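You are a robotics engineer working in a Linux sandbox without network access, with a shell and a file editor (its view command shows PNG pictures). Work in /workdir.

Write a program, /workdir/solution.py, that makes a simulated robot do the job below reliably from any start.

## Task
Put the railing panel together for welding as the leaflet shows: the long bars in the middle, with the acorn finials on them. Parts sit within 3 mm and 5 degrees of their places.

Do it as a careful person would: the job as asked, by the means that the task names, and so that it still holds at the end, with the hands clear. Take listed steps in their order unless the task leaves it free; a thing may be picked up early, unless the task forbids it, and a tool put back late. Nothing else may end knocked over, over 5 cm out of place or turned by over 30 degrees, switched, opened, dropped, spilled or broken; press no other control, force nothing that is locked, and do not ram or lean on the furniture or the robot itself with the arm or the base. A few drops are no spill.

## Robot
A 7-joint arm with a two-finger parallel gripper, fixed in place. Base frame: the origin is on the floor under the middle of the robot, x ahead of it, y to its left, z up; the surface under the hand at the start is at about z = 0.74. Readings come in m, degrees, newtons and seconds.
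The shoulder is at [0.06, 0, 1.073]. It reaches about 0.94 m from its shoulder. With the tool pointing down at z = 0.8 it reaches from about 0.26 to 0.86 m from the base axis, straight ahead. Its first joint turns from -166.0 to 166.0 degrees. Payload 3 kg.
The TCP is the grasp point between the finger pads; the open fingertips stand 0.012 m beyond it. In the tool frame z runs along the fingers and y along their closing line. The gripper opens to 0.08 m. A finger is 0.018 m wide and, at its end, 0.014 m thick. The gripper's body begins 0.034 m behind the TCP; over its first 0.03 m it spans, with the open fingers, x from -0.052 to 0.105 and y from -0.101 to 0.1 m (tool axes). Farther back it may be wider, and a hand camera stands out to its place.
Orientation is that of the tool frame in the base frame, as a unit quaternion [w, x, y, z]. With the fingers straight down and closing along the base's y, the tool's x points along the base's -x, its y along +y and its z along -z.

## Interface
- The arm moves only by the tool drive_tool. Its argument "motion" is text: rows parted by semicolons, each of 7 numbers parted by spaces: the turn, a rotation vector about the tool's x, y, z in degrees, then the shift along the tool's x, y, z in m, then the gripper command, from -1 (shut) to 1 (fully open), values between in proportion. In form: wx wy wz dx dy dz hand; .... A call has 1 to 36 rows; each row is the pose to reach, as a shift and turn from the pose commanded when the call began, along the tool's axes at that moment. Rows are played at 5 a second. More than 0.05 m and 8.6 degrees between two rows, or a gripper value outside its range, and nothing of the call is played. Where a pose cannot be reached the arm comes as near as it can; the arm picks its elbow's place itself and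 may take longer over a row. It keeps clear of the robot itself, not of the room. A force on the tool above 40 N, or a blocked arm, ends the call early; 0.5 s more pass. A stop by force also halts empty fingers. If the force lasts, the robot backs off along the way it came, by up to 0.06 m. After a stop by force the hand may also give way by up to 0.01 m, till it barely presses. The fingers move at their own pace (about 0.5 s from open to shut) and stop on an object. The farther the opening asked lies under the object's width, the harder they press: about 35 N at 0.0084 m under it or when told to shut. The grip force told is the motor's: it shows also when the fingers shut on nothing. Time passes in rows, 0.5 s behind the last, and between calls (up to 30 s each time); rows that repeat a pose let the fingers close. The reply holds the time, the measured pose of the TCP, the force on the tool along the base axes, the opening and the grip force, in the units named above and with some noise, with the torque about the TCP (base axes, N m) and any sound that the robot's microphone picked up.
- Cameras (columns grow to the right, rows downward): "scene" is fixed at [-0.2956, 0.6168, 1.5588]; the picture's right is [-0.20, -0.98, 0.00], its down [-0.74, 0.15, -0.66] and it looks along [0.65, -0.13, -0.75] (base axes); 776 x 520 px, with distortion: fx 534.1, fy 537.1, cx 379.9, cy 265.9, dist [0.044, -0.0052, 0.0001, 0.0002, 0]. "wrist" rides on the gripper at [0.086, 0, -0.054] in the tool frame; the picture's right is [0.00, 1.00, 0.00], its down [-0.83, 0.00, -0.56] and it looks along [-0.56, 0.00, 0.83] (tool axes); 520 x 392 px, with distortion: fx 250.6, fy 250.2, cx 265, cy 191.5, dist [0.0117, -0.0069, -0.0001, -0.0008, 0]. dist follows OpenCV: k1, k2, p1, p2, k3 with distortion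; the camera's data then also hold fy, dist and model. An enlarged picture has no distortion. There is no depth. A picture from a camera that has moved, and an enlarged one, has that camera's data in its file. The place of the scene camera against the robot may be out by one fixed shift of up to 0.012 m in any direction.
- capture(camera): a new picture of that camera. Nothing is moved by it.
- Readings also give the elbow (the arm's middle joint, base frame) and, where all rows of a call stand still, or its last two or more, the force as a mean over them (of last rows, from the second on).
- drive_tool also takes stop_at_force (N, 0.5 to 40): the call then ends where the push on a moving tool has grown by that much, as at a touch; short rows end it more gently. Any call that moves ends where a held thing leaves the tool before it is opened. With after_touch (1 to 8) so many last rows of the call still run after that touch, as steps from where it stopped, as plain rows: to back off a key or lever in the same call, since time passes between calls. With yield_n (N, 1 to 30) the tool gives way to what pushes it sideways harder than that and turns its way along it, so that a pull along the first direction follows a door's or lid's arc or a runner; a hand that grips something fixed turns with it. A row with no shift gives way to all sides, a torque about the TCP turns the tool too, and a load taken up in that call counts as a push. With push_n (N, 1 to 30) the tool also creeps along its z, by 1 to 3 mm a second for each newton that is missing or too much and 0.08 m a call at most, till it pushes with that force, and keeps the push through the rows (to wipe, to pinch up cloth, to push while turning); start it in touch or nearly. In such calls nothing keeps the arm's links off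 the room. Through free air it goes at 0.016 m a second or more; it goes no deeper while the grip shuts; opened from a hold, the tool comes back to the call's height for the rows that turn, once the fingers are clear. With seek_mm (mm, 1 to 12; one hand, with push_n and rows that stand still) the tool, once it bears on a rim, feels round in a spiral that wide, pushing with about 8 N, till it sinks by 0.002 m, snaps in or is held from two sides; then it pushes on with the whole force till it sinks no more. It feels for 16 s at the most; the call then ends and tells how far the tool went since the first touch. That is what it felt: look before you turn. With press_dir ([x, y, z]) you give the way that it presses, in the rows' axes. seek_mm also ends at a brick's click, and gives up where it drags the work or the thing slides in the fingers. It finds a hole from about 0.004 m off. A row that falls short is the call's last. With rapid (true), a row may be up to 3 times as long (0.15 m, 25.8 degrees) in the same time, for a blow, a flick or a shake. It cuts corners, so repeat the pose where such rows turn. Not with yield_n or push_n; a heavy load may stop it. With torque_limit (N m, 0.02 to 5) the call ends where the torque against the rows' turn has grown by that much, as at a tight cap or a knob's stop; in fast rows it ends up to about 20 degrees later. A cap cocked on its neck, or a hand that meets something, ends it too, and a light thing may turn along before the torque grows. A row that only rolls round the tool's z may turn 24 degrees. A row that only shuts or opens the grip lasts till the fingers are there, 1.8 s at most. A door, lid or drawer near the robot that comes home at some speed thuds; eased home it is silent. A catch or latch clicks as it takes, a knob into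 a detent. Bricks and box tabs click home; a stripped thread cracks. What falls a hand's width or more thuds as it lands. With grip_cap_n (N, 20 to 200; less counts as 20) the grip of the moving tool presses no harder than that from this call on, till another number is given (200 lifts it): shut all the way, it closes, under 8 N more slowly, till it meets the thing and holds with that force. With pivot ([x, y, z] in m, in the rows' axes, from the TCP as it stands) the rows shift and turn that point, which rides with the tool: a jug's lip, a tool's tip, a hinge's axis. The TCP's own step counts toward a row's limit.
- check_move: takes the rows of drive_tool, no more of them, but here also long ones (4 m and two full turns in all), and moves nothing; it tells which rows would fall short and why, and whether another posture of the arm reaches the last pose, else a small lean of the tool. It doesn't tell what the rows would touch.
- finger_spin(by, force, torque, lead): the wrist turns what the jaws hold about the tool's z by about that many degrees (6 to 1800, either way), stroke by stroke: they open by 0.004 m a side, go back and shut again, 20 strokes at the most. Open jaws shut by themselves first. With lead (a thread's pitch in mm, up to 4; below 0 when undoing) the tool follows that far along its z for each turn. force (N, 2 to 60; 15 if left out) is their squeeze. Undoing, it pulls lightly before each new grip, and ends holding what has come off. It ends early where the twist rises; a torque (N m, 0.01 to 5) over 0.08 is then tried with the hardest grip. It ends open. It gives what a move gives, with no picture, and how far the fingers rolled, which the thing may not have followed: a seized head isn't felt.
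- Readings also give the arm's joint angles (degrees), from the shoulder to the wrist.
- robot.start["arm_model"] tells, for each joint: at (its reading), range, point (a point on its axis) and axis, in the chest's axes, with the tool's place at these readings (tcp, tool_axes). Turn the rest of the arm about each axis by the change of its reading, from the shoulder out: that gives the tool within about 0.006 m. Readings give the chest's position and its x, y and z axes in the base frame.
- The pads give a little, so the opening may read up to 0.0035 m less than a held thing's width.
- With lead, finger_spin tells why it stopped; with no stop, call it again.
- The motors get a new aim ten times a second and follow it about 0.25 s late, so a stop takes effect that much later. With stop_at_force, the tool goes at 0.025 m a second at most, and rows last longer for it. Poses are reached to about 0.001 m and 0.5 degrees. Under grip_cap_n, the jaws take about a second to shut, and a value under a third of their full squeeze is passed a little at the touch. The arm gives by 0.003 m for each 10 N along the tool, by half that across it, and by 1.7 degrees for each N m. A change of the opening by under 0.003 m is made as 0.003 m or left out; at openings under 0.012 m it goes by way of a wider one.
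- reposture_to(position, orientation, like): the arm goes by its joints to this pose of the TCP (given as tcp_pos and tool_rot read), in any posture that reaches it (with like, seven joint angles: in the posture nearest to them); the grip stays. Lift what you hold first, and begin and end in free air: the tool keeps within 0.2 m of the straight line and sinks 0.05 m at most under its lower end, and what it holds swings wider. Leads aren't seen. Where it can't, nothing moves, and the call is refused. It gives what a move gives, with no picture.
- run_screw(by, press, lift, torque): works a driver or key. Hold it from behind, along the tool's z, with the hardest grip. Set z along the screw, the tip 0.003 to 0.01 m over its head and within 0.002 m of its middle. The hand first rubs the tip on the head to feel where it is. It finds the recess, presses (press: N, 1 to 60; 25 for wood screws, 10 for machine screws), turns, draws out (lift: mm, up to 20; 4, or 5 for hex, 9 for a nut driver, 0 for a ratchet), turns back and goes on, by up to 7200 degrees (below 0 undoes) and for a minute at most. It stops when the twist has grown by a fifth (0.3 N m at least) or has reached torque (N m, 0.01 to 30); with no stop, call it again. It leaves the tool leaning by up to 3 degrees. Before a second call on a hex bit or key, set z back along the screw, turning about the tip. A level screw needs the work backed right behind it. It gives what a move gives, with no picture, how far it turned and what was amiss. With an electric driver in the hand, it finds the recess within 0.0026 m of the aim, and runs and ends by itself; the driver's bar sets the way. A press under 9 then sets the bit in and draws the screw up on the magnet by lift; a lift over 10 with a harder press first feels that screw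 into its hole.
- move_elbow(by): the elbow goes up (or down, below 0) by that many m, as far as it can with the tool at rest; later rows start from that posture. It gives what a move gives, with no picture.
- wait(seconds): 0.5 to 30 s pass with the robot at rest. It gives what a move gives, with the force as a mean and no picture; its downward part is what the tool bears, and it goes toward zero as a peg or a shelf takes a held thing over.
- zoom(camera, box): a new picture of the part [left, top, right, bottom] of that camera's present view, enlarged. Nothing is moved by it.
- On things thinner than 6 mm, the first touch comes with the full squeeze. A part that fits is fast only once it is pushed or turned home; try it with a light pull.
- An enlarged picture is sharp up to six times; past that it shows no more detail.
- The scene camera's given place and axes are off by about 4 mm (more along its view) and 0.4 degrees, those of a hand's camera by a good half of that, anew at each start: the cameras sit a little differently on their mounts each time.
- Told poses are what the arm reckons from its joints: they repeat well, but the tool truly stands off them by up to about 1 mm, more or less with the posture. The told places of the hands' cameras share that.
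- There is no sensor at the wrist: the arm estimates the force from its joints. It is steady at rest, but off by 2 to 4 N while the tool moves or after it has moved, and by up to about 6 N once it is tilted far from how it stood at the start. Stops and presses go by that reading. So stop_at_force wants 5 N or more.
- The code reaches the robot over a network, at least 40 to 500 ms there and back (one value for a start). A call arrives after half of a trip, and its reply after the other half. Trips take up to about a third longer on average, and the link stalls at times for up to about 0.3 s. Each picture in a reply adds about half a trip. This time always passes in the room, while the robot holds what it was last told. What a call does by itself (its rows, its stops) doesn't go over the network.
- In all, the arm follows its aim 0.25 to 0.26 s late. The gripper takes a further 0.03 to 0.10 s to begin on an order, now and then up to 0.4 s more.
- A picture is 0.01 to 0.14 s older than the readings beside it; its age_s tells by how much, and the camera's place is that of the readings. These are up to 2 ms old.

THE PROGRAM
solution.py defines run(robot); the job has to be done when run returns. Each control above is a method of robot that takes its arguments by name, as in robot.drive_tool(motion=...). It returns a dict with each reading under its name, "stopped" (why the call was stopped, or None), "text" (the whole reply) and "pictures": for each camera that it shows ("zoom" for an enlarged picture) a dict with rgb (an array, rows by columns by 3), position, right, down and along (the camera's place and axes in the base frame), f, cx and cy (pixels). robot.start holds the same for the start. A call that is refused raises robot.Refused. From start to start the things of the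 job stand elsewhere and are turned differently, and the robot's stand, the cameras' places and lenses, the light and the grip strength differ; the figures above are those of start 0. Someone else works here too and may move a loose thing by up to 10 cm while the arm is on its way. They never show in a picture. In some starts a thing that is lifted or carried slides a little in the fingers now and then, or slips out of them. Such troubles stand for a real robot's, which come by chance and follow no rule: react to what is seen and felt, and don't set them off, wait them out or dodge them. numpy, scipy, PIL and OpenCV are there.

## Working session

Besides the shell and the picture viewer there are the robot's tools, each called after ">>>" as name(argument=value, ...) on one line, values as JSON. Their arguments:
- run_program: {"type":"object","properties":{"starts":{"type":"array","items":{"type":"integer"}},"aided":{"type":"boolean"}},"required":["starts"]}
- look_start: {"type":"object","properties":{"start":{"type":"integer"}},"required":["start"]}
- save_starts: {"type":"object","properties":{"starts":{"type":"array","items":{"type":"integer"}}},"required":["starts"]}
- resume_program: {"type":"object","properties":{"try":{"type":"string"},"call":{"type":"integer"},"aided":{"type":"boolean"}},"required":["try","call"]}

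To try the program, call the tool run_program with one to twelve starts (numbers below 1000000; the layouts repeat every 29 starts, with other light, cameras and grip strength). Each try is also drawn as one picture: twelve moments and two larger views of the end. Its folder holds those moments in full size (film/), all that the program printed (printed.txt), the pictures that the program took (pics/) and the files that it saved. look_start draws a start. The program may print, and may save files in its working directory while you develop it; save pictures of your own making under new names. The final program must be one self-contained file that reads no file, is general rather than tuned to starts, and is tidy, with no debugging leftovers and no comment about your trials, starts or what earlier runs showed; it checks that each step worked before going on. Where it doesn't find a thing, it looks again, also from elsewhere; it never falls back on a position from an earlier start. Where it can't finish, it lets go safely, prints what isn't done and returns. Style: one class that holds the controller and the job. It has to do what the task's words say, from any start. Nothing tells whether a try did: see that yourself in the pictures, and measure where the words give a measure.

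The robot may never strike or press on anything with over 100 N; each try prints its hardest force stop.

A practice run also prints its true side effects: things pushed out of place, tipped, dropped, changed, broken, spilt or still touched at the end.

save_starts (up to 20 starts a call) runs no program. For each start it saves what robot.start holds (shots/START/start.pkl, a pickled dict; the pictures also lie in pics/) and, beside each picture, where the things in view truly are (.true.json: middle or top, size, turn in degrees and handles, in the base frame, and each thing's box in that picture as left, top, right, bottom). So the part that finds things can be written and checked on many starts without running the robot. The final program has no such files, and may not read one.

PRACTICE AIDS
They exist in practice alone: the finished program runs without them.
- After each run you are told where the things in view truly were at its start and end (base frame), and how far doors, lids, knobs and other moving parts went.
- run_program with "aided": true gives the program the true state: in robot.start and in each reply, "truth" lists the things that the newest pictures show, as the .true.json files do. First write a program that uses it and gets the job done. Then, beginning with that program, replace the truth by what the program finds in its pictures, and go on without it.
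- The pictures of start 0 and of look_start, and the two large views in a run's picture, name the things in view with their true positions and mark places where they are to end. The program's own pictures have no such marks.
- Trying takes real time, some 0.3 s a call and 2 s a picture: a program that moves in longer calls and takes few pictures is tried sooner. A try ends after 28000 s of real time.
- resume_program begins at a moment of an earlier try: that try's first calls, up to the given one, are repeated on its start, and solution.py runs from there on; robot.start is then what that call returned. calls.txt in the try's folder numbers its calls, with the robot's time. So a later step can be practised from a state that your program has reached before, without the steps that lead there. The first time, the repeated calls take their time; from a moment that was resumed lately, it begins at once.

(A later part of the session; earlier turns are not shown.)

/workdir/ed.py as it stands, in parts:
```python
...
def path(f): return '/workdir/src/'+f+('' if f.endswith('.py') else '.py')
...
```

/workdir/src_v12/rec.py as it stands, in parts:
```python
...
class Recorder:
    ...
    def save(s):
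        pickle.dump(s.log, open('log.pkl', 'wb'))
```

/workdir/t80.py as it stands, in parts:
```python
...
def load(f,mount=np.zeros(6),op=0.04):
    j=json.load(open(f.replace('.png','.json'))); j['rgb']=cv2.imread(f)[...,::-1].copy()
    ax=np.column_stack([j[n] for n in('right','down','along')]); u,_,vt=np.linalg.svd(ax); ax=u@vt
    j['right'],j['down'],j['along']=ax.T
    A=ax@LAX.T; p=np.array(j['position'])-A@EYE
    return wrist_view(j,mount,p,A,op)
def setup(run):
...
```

```bash
cd /workdir; for d in runs/039_* runs/040_*; do echo "== $d"; cat $d/printed.txt | head -20; done; ls runs/040_start257 runs/040_start257/film; python3 -c "
from PIL import Image
print(Image.open('runs/040_start257/film.png').size)"; grep -n -i "force\|stop" runs/039_start215/calls.txt | grep -v stop_at_force | head
```

```text
== runs/039_start205
== runs/039_start213
Setback: the sleeve is not where it was.
Setback: the ring is not seen at its place.
== runs/039_start215
Setback: the ring slipped out of the fingers.
Setback: the ring slipped out of the fingers.
Setback: the acorn finial slipped out of the fingers.
== runs/039_start219
Setback: the ring is not where it was.
== runs/039_start222
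Setback: the long bar slipped out of the fingers.
Setback: the sleeve slipped out of the fingers.
Setback: the rail slipped out of the fingers.
Setback: the ring slipped out of the fingers.
Setback: the ball finial is not where it was.
== runs/039_start285
Setback: the rail is not where it was.
Setback: the hand has no room to set the ball finial in.
Setback: the hand has no room to set the ball finial in.
== runs/040_start224
== runs/040_start226
Setback: the rail is not where it was.
Setback: the rail hangs askew in the fingers.
== runs/040_start230
Setback: the long bar slipped out of the fingers.
== runs/040_start257
Setback: something new lies next to the rail.
Setback: the ring slipped out of the fingers.
runs/040_start257:
calls.txt
film
film.png
pics
printed.txt
solution.py

runs/040_start257/film:
00_0s.png
01_49s.png
02_91s.png
03_143s.png
04_184s.png
05_267s.png
06_339s.png
07_479s.png
08_600s.png
09_830s.png
10_973s.png
11_1099s.png
(1280, 1000)
```

View /workdir/runs/040_start257/film.png

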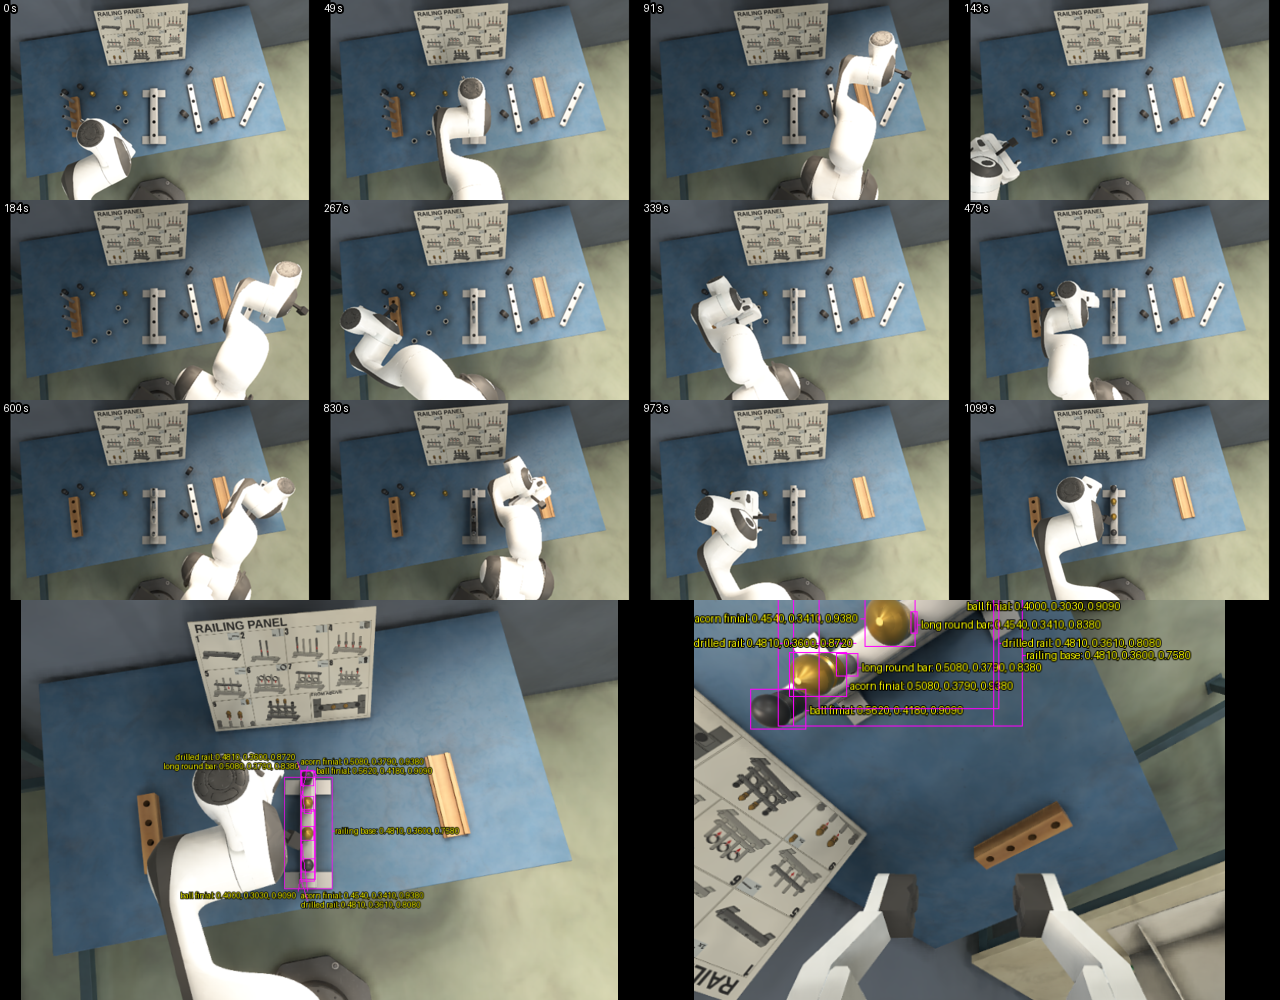

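```bash
cd /workdir; ls runs/040_start257/pics | tail -16; tail -14 runs/040_start257/calls.txt | cut -c1-160; cat t81.py | head -60
```

```text
609_zoom.json
609_zoom.png
611_zoom.json
611_zoom.png
614_zoom.json
614_zoom.png
616_zoom.json
616_zoom.png
623_zoom.json
623_zoom.png
624_zoom.json
624_zoom.png
631_zoom.json
631_zoom.png
633_zoom.json
633_zoom.png
572 1078.7 s zoom
573 1078.8 s zoom
574 1081.0 s drive_tool
575 1082.8 s drive_tool
576 1084.6 s drive_tool
577 1085.6 s drive_tool
578 1087.0 s drive_tool
579 1090.7 s drive_tool
580 1090.8 s zoom
581 1093.3 s drive_tool
582 1093.4 s zoom
583 1094.8 s drive_tool
584 1096.3 s drive_tool
585 1098.5 s drive_tool
import sys
from t80 import *
from multiprocessing import Pool
def one(run):
    try:
        fs,mount,base,share=setup(run)
        views=[load(f,mount) for f in fs[-2:]]
        panel=[seat(base,pl) for pl in SLOTS]
        b,sh=fit(base,views,panel,[(d,0.001) for d in FLAT]+[(UP,0.0007)],[(UP,0.12)],0.003)
        out=f'{run}: base {np.round((b.p-base.p)@base.axes*1000,1)[:2]} {sh:.2f}'
        for k in [12]+list(range(13,17)):
            cov=[base]+[x for i,x in enumerate(panel) if i!=k]
            g=slide(panel[k],views,cov,FLAT,0.005)[0]
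            q,sh=fit(g,views,cov,[(d,0.002) for d in FLAT]+[(UP,0.001)],[(UP,1)] if k<13 else [])
            if sh>0.4: out+=f' | {k} {np.round((q.p-panel[k].p-(b.p-base.p))@base.axes*1000,1)[:2]} {sh:.2f}'
        return out
    except Exception as e: return f'{run}: {e!r}'
runs=sorted(os.path.basename(r) for p in sys.argv[1:] for r in glob.glob(f'runs/{p}*') if os.path.isdir(r+'/pics'))
with Pool(4) as P:
    for o in P.imap(one,runs): print(o,flush=True)
```

```bash
cd /workdir; cat > mont.py <<'E'
import glob,os
from PIL import Image, ImageDraw
runs=sorted(glob.glob('runs/039_*')+glob.glob('runs/040_*'))
W,H=400,300
for part,rs in enumerate([runs[:5],runs[5:]]):
    im=Image.new('RGB',(W*4,H*5))
    for r,d in enumerate(rs):
        fs=sorted(glob.glob(d+'/pics/*.png'),key=lambda f:int(os.path.basename(f).split('_')[0]))[-4:]
        for c,f in enumerate(fs):
            a=Image.open(f).convert('RGB'); a.thumbnail((W,H))
            ImageDraw.Draw(a).text((3,3),d[5:]+' '+os.path.basename(f),fill=(255,255,0))
            im.paste(a,(c*W,r*H))
    im.save(f'mont_end{part}.png')
E
python3 mont.py; timeout 200 python3 t81.py 039 040
```

```text
039_start205: base [0.  0.2] 0.83 | 12 [-1.   0.7] 0.76 | 14 [0.5 1. ] 0.65 | 15 [-0.2 -0.3] 0.87 | 16 [0.5 0.2] 0.82
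039_start213: base [-0.2  0.2] 0.78 | 12 [ 0.8 -0.6] 0.82 | 14 [1.  0.2] 0.74 | 15 [0.4 0.4] 0.83 | 16 [ 0.7 -0. ] 0.76
039_start215: base [ 0.3 -0.2] 0.84 | 12 [ 0.9 -0.6] 0.82 | 14 [-0.3  0.1] 0.69 | 15 [ 0.6 -0.5] 0.87 | 16 [0.8 0.2] 0.73
039_start219: base [ 0.4 -0.1] 0.87 | 12 [0.  0.4] 0.83 | 14 [ 0.4 -0.6] 0.68 | 15 [-0.2 -0.3] 0.91 | 16 [-0.2 -0.1] 0.84
039_start222: base [ 0.5 -0.3] 0.89 | 12 [-0.5  0.3] 0.82 | 14 [-0.7  0. ] 0.77 | 15 [-0.6  0.2] 0.88 | 16 [-0.5  0.4] 0.90
039_start285: base [0. 1.] 0.81 | 12 [-0.6  0.1] 0.73 | 14 [ 0.5 -0.7] 0.70 | 15 [-0.3 -0.2] 0.86 | 16 [-0.3  0.1] 0.81
040_start224: base [ 0.1 -0.5] 0.86 | 12 [-1.1 -0.9] 0.92 | 14 [-0.   0.5] 0.78 | 15 [-1.5  0.1] 0.92 | 16 [ 0.1 -0.4] 0.86
040_start226: base [ 0.8 -0.3] 0.89 | 12 [-0.5  0.1] 0.75 | 14 [ 0.3 -0.2] 0.75 | 15 [-0.2 -0.3] 0.89 | 16 [-0.1 -0.5] 0.86
040_start230: base [ 0.  -0.5] 0.81 | 12 [-0.7 -0.7] 0.87 | 14 [ 0.2 -0.3] 0.77 | 15 [-0.3 -0.4] 0.86 | 16 [-0.2 -0.8] 0.87
040_start257: base [-0.2  0.2] 0.80 | 12 [0.6 0.3] 0.81 | 14 [0.9 1. ] 0.66 | 15 [ 0.4 -0.8] 0.75 | 16 [ 1.1 -0.1] 0.64
```

View /workdir/mont_end0.png

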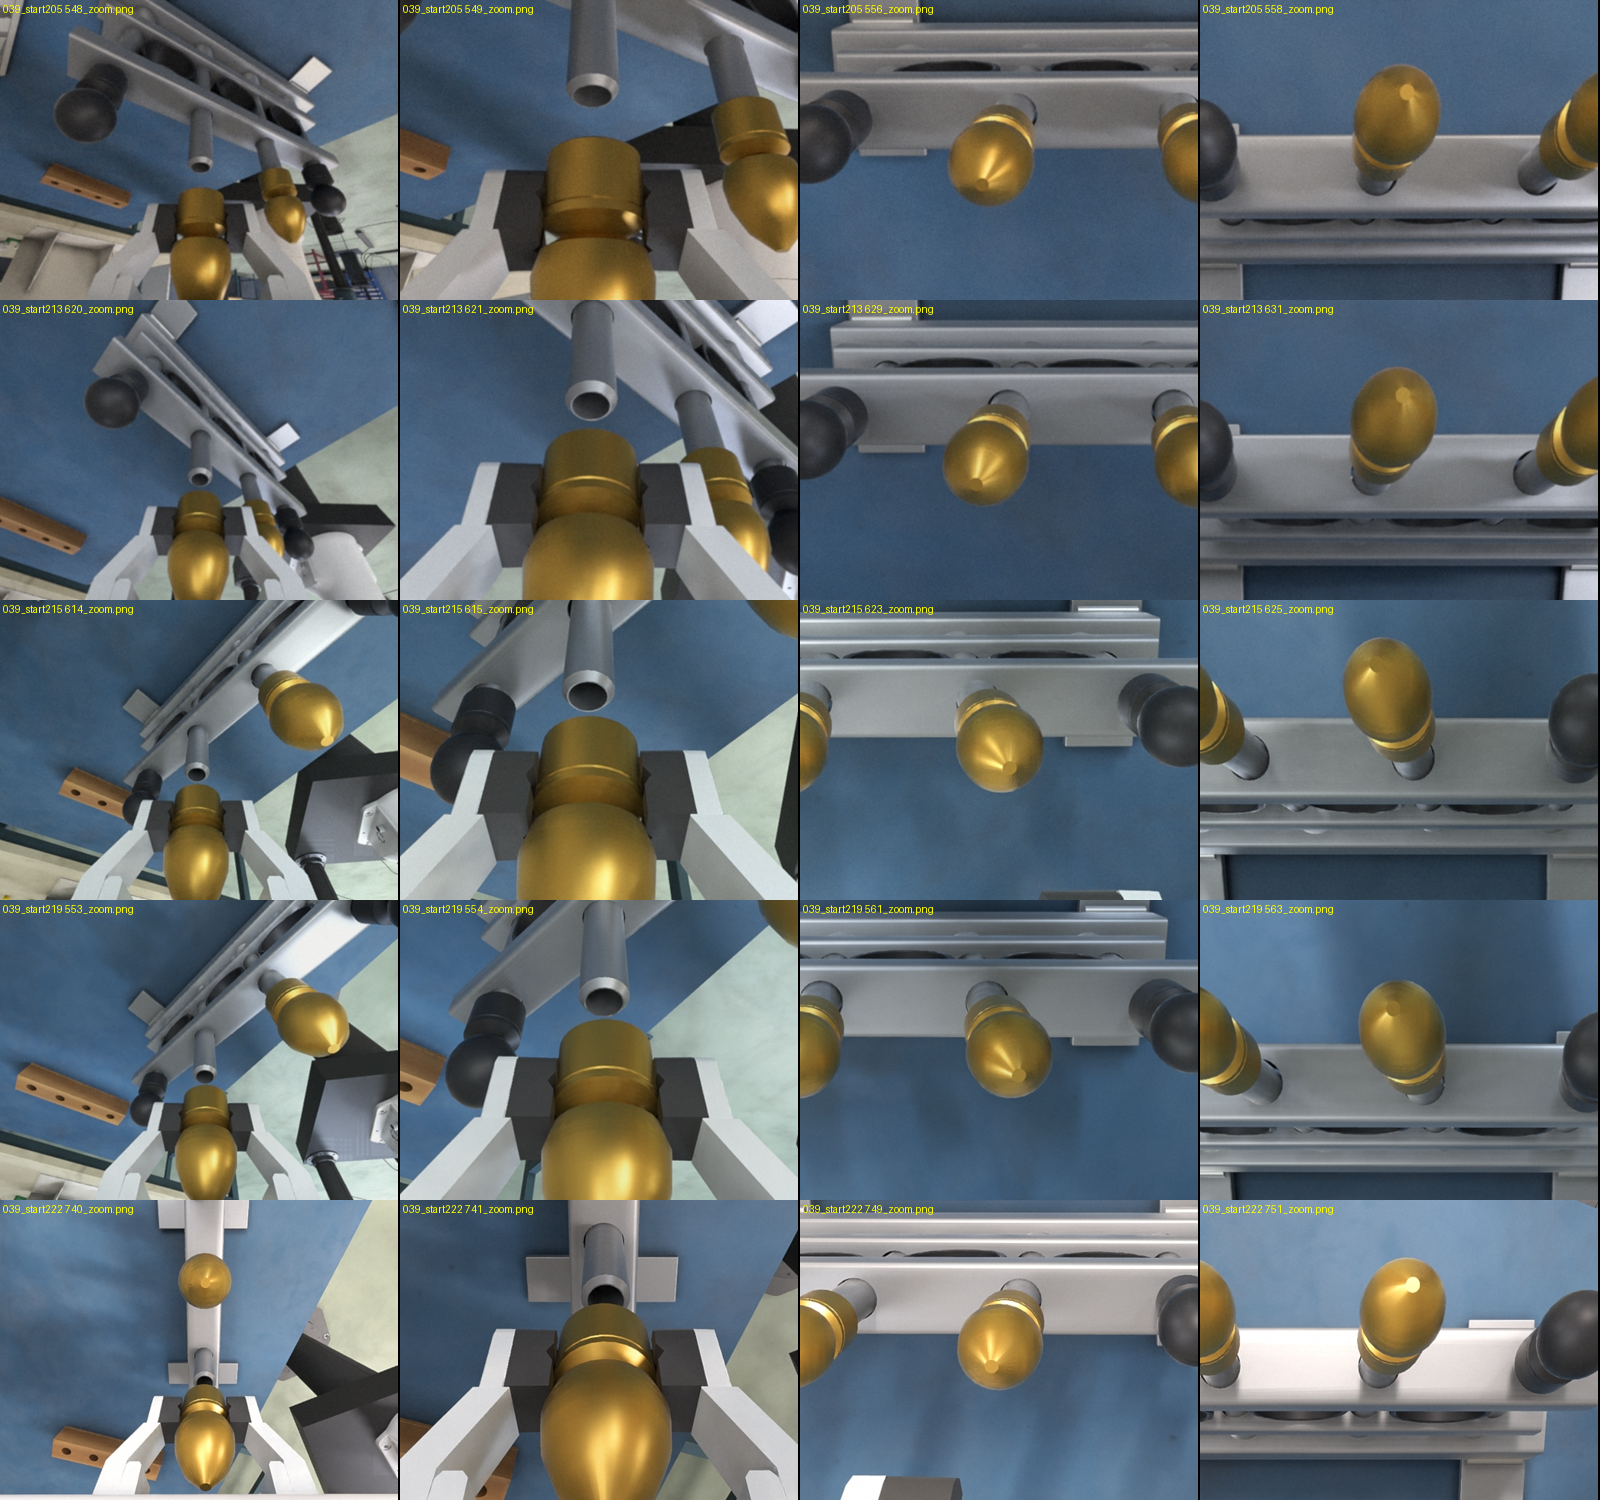

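View /workdir/mont_end1.png

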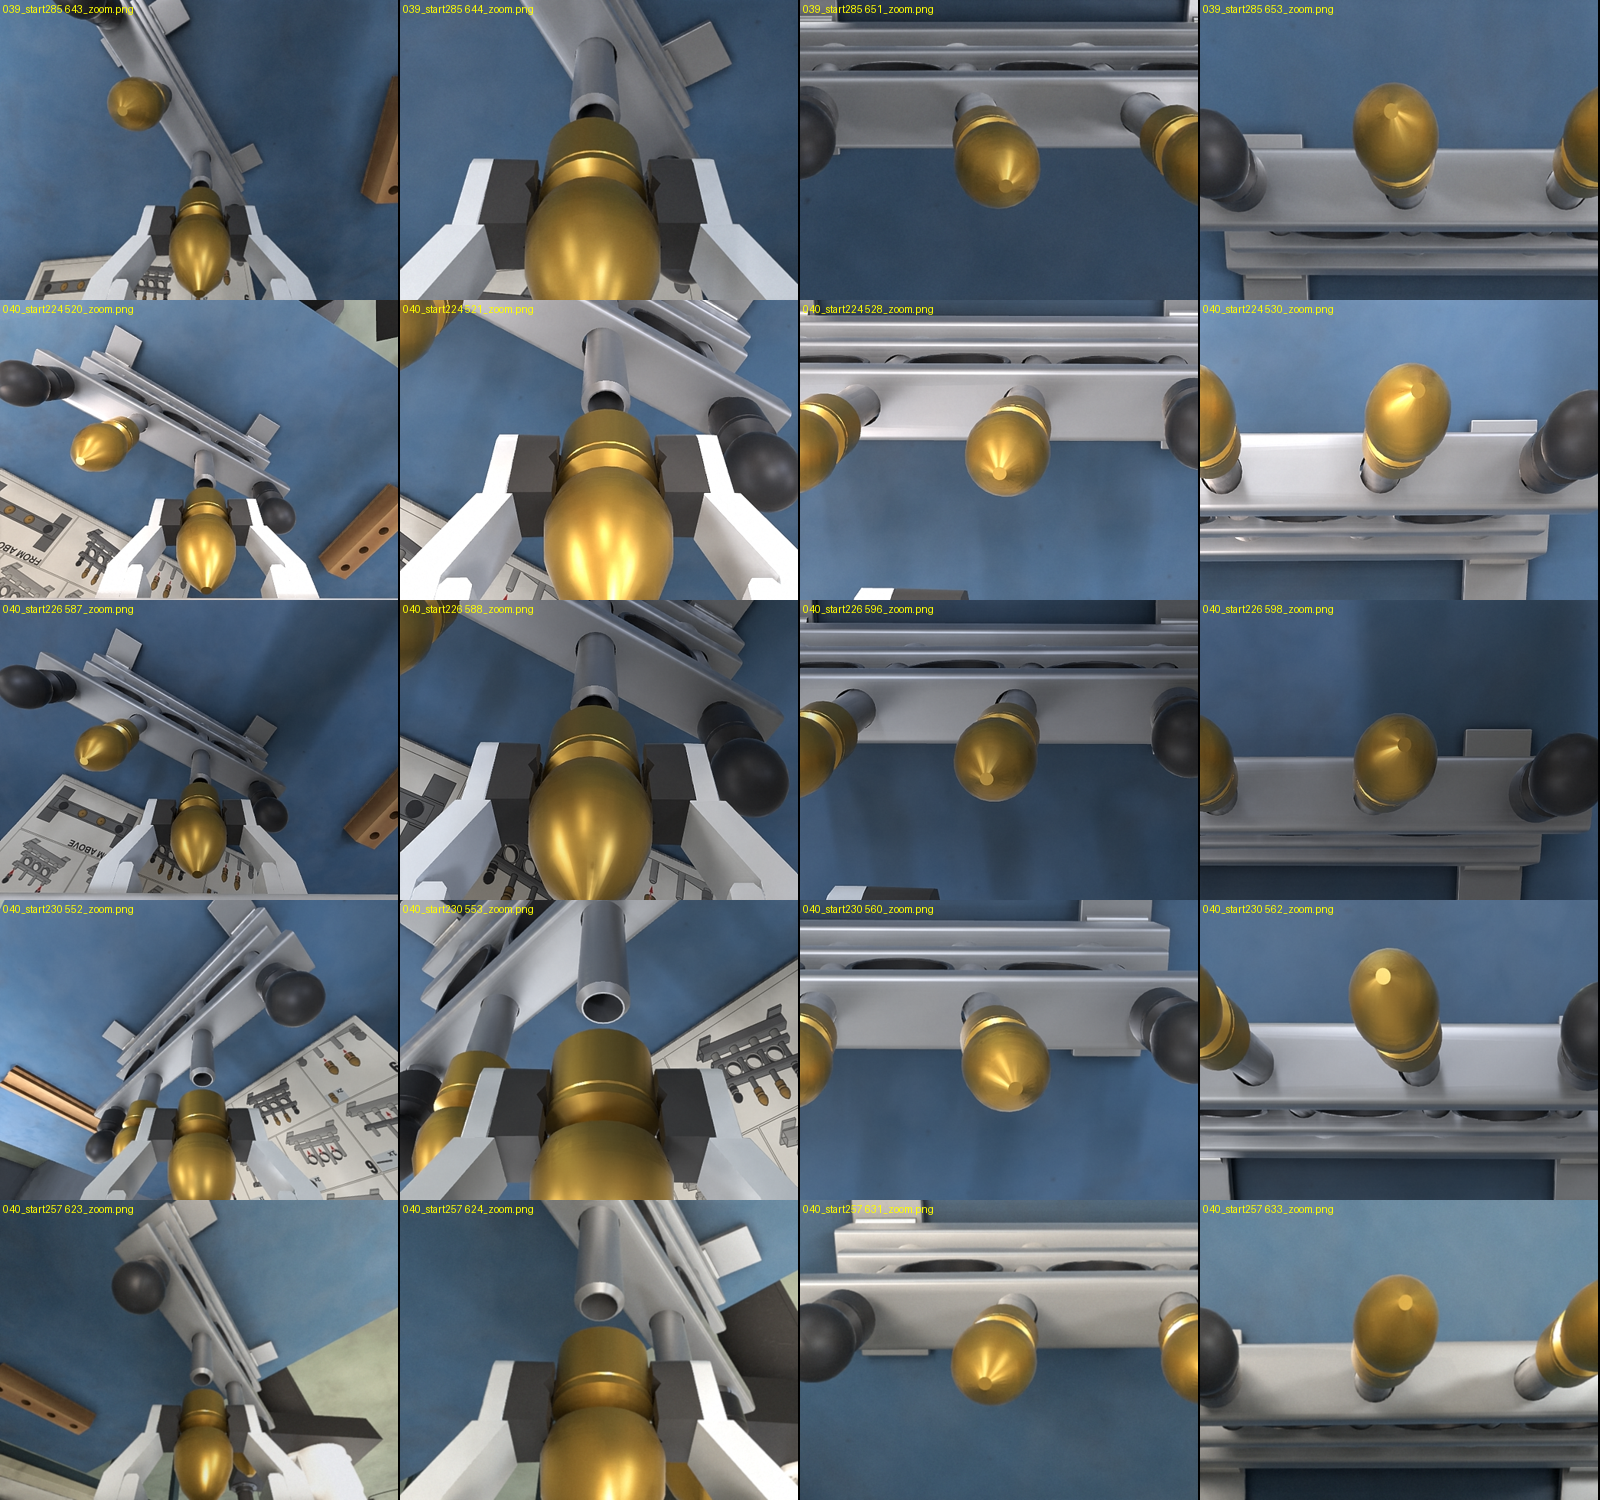

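```bash
cd /workdir; cat runs/040_start257/pics/633_zoom.json | head -c 600; echo; cat > mont2.py <<'E'
import glob,os,json,numpy as np
from PIL import Image, ImageDraw
from t80 import *
runs=sorted(glob.glob('runs/039_*')+glob.glob('runs/040_*'))
W,H=520,390
im=Image.new('RGB',(W*3,H*4))
for r,d in enumerate(runs):
    fs,mount,base,share=setup(os.path.basename(d))
    ax=base.axes[:,0]; side=base.axes[:,1]
    P=[np.array([*(base.p+ax*s)[:2],0.84]) for s in(-.095,0,.095)]
    fs=sorted(glob.glob(d+'/pics/*.png'),key=lambda f:int(os.path.basename(f).split('_')[0]))
    best=None
    for f in fs[-30:]:
        j=json.load(open(f[:-4]+'.json')); a=Image.open(f)
        c=np.array(j['position']); R=np.array([j['right'],j['down'],j['along']])
        uv=[]
        for p in P:
            q=R@(p-c); uv.append((j['cx']+j['f']*q[0]/q[2],j['cy']+j['f']*q[1]/q[2],q[2]))
        if not all(0<u<a.width and 0<v<a.height and z>0 for u,v,z in uv): continue
        v=c-P[1]; s=abs(v@side)/abs(v[2])
        if best is None or s>best[0]: best=(s,f,uv)
    if best is None: print(d,'none'); continue
    a=Image.open(best[1]).convert('RGB'); uv=np.array(best[2])[:,:2]
    lo=uv.min(0)-a.width*.1; hi=uv.max(0)+a.width*.1
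    a=a.crop((*np.maximum(lo,0).astype(int),*np.minimum(hi,a.size).astype(int)))
    k=min(W/a.width,H/a.height); a=a.resize((int(a.width*k),int(a.height*k)),Image.LANCZOS)
    a=a.point(lambda x:int(255*(x/255)**.7))
    ImageDraw.Draw(a).text((3,3),d[5:]+' '+os.path.basename(best[1])+f' {best[0]:.2f}',fill=(255,255,0))
    im.paste(a,(r%3*W,r//3*H))
im.save('mont_rings.png')
E
timeout 150 python3 mont2.py; grep -v "drive_tool$\|zoom$\|check_move$\|capture$" runs/039_start215/calls.txt | head -20
```

```text
{"position": [0.4902, 0.4543, 1.1593], "right": [-0.8163, -0.5776, -0.0], "down": [-0.5647, 0.7981, 0.2106], "along": [-0.1216, 0.1719, -0.9776], "f": 826.4, "cx": 134.8, "cy": 630.1, "age_s": 0.019}
126 282.1 s move_elbow
148 324.1 s move_elbow
217 463.9 s move_elbow
227 483.2 s move_elbow
242 508.1 s move_elbow
245 516.8 s reposture_to
406 870.2 s move_elbow
458 973.1 s move_elbow
523 1088.3 s move_elbow
```

View /workdir/mont_rings.png

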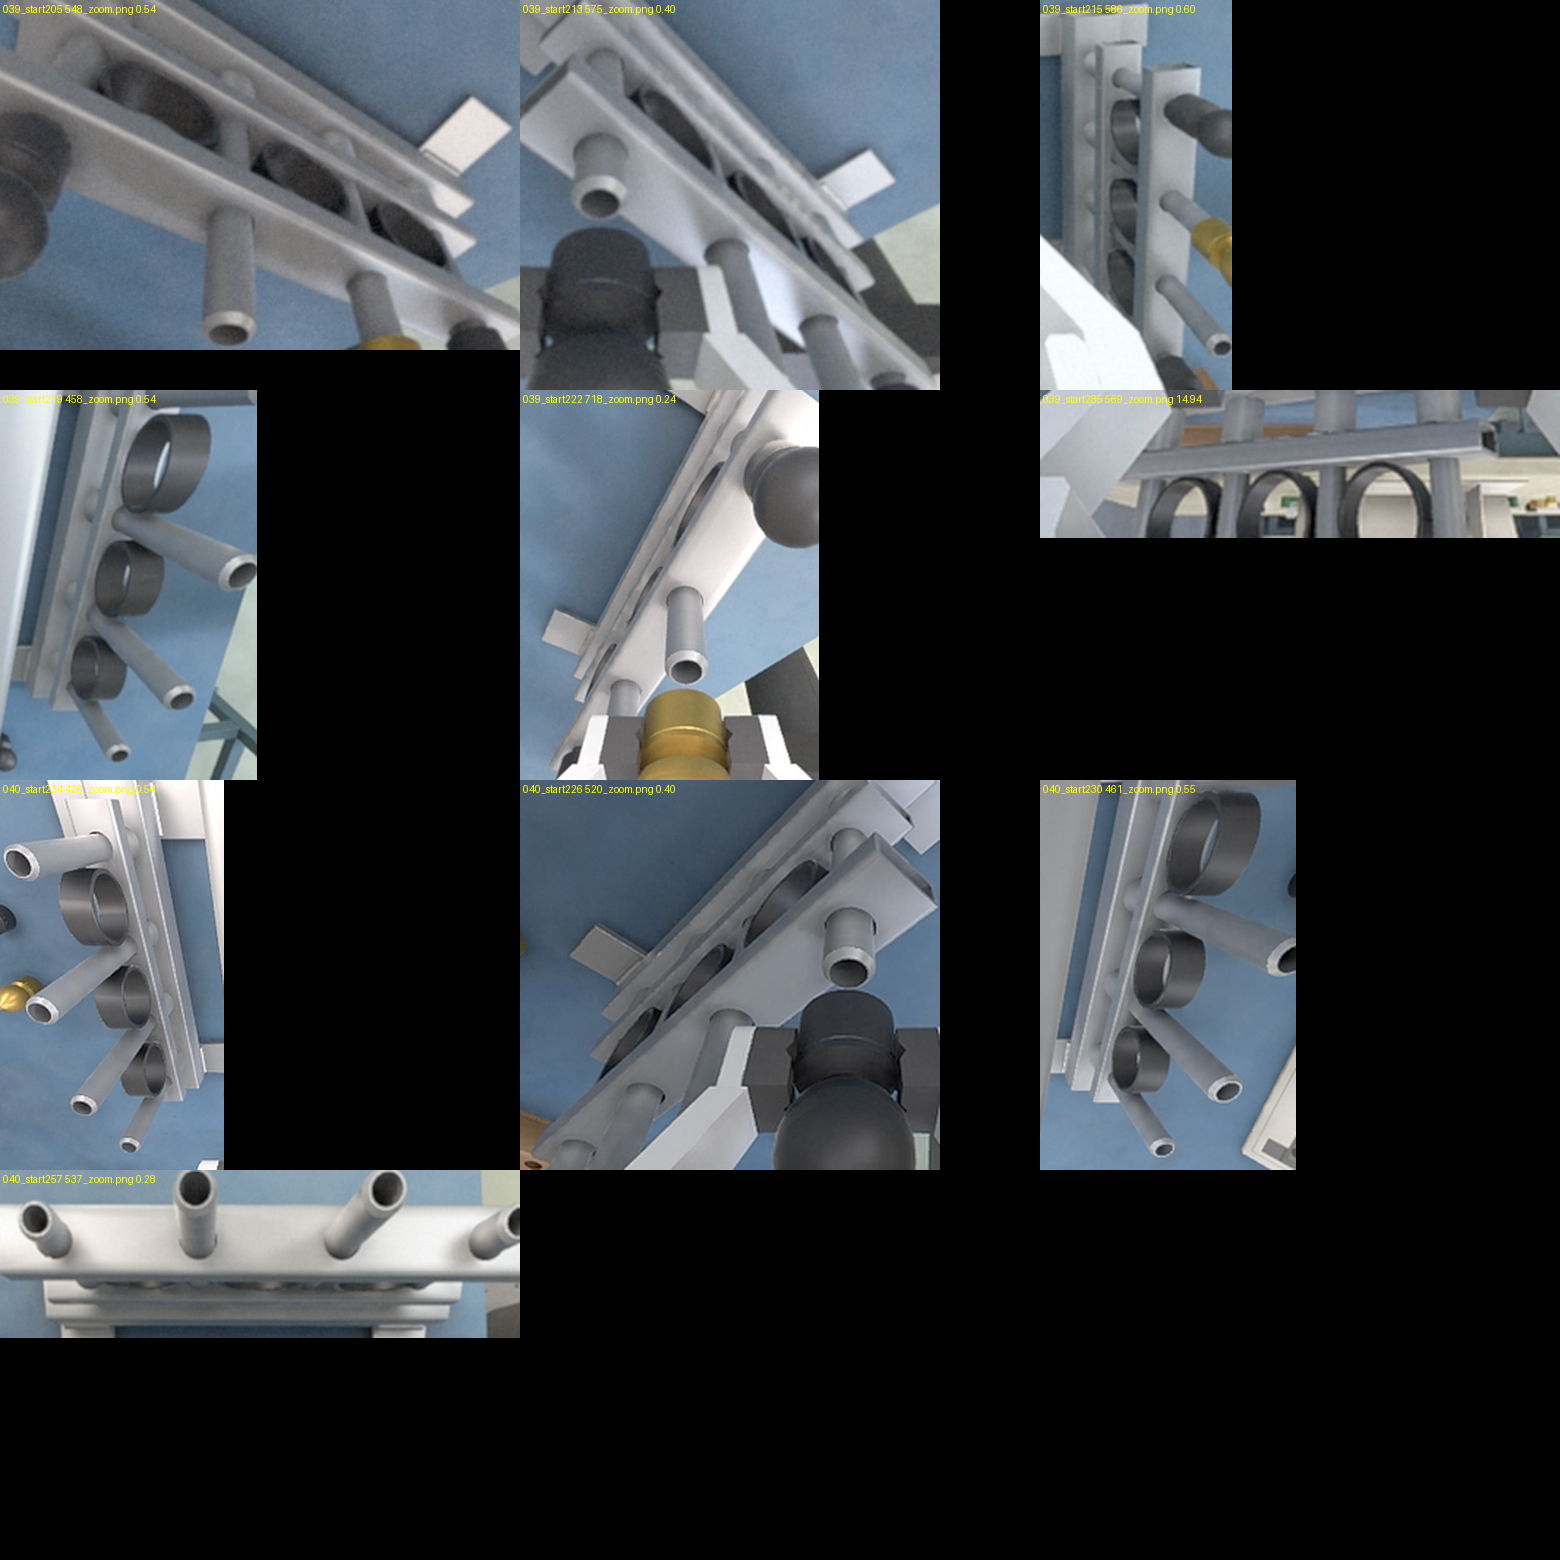

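```bash
cd /workdir; cat > mont3.py <<'E'
import glob,os,sys
from PIL import Image, ImageDraw
d='runs/039_start213'
fs=[f for f in sorted(glob.glob(d+'/pics/*.png'),key=lambda f:int(os.path.basename(f).split('_')[0])) if 340<int(os.path.basename(f).split('_')[0])<530]
print(len(fs))
W,H=228,172;n=8
im=Image.new('RGB',(W*n,H*((len(fs)+n-1)//n)))
for i,f in enumerate(fs):
    a=Image.open(f).convert('RGB'); a.thumbnail((W,H)); a=a.point(lambda x:int(255*(x/255)**.75))
    ImageDraw.Draw(a).text((3,3),os.path.basename(f),fill=(255,255,0)); im.paste(a,(i%n*W,i//n*H))
im.save('mont_213.png')
E
python3 mont3.py; cmp solution.py runs/040_start257/solution.py && cmp solution.py runs/039_start213/solution.py && echo unchanged; grep -n "open(\|truth\|pickle\|imwrite\|\.save(" solution.py
```

```text
51
unchanged
```

View /workdir/mont_213.png

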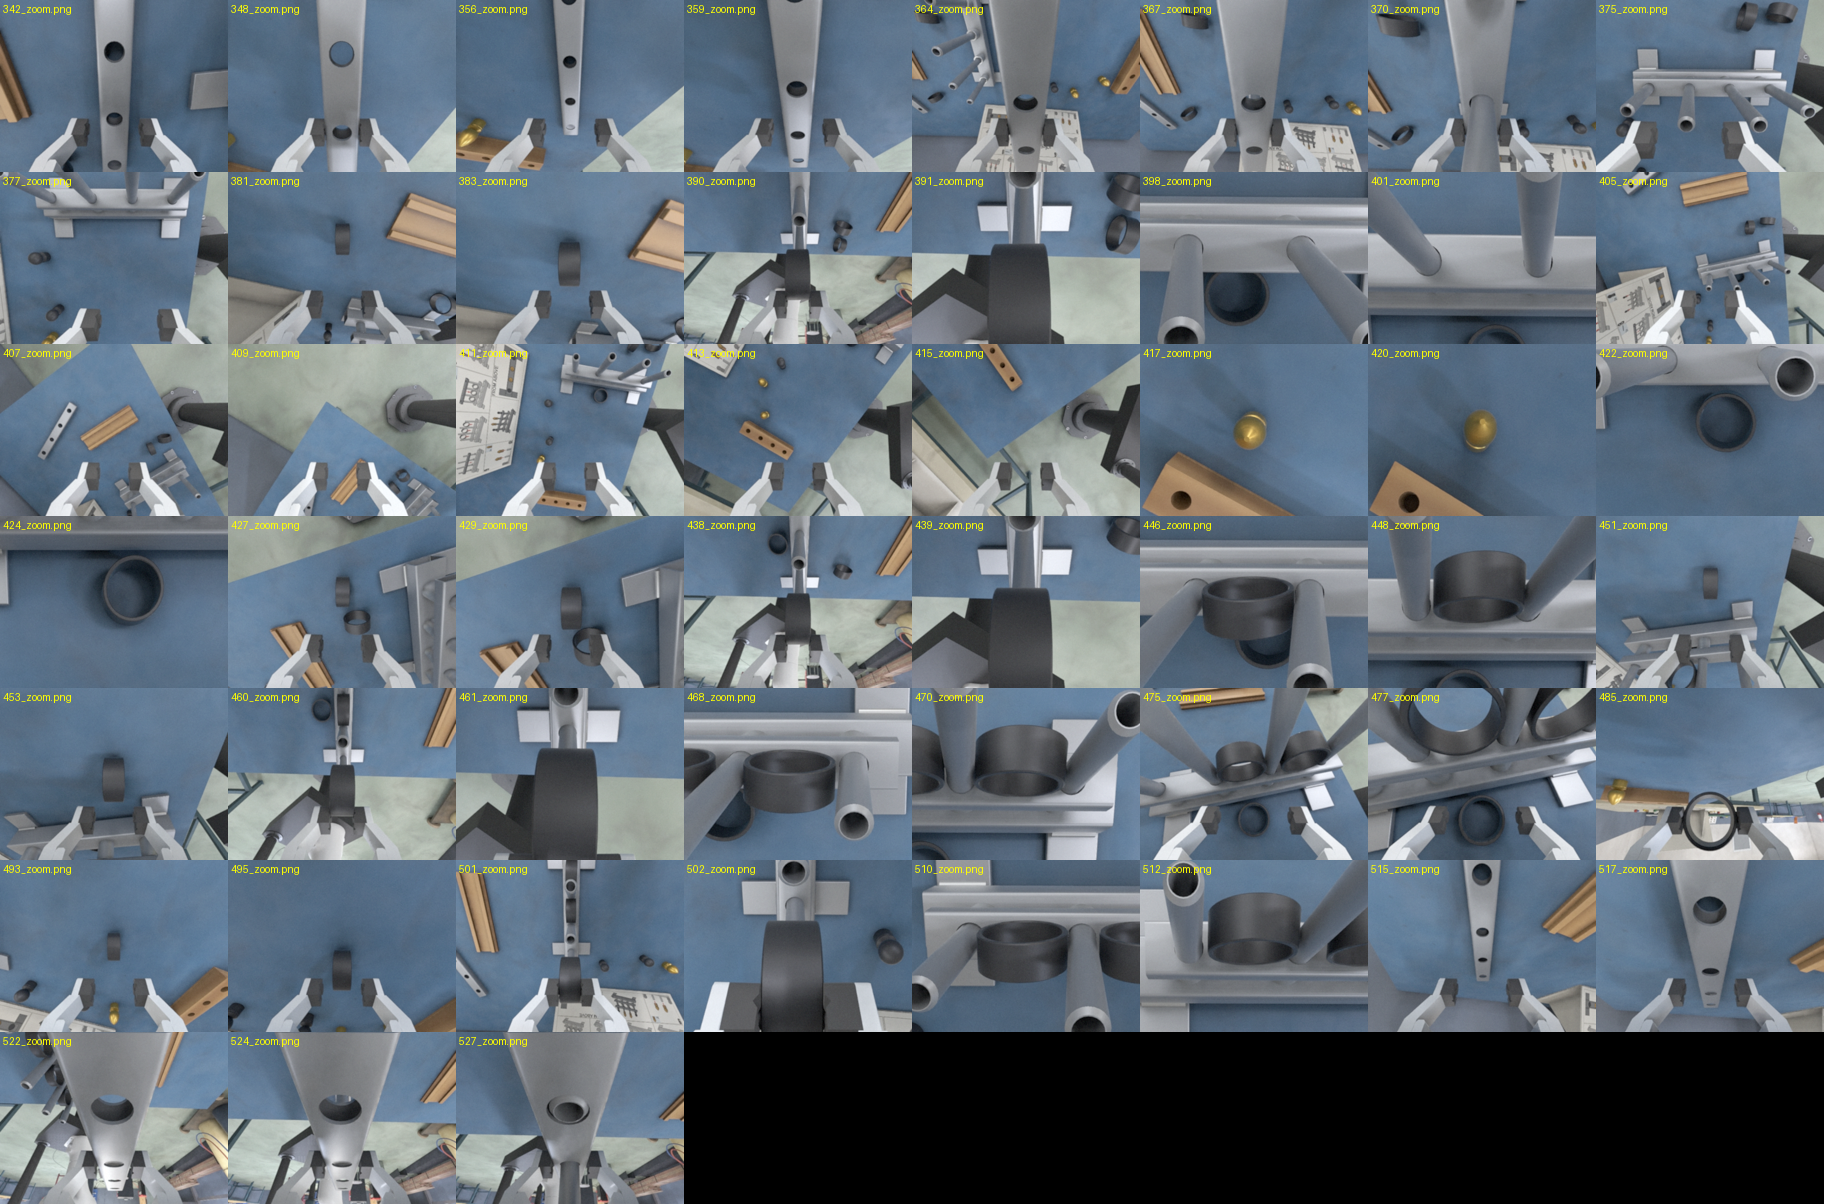

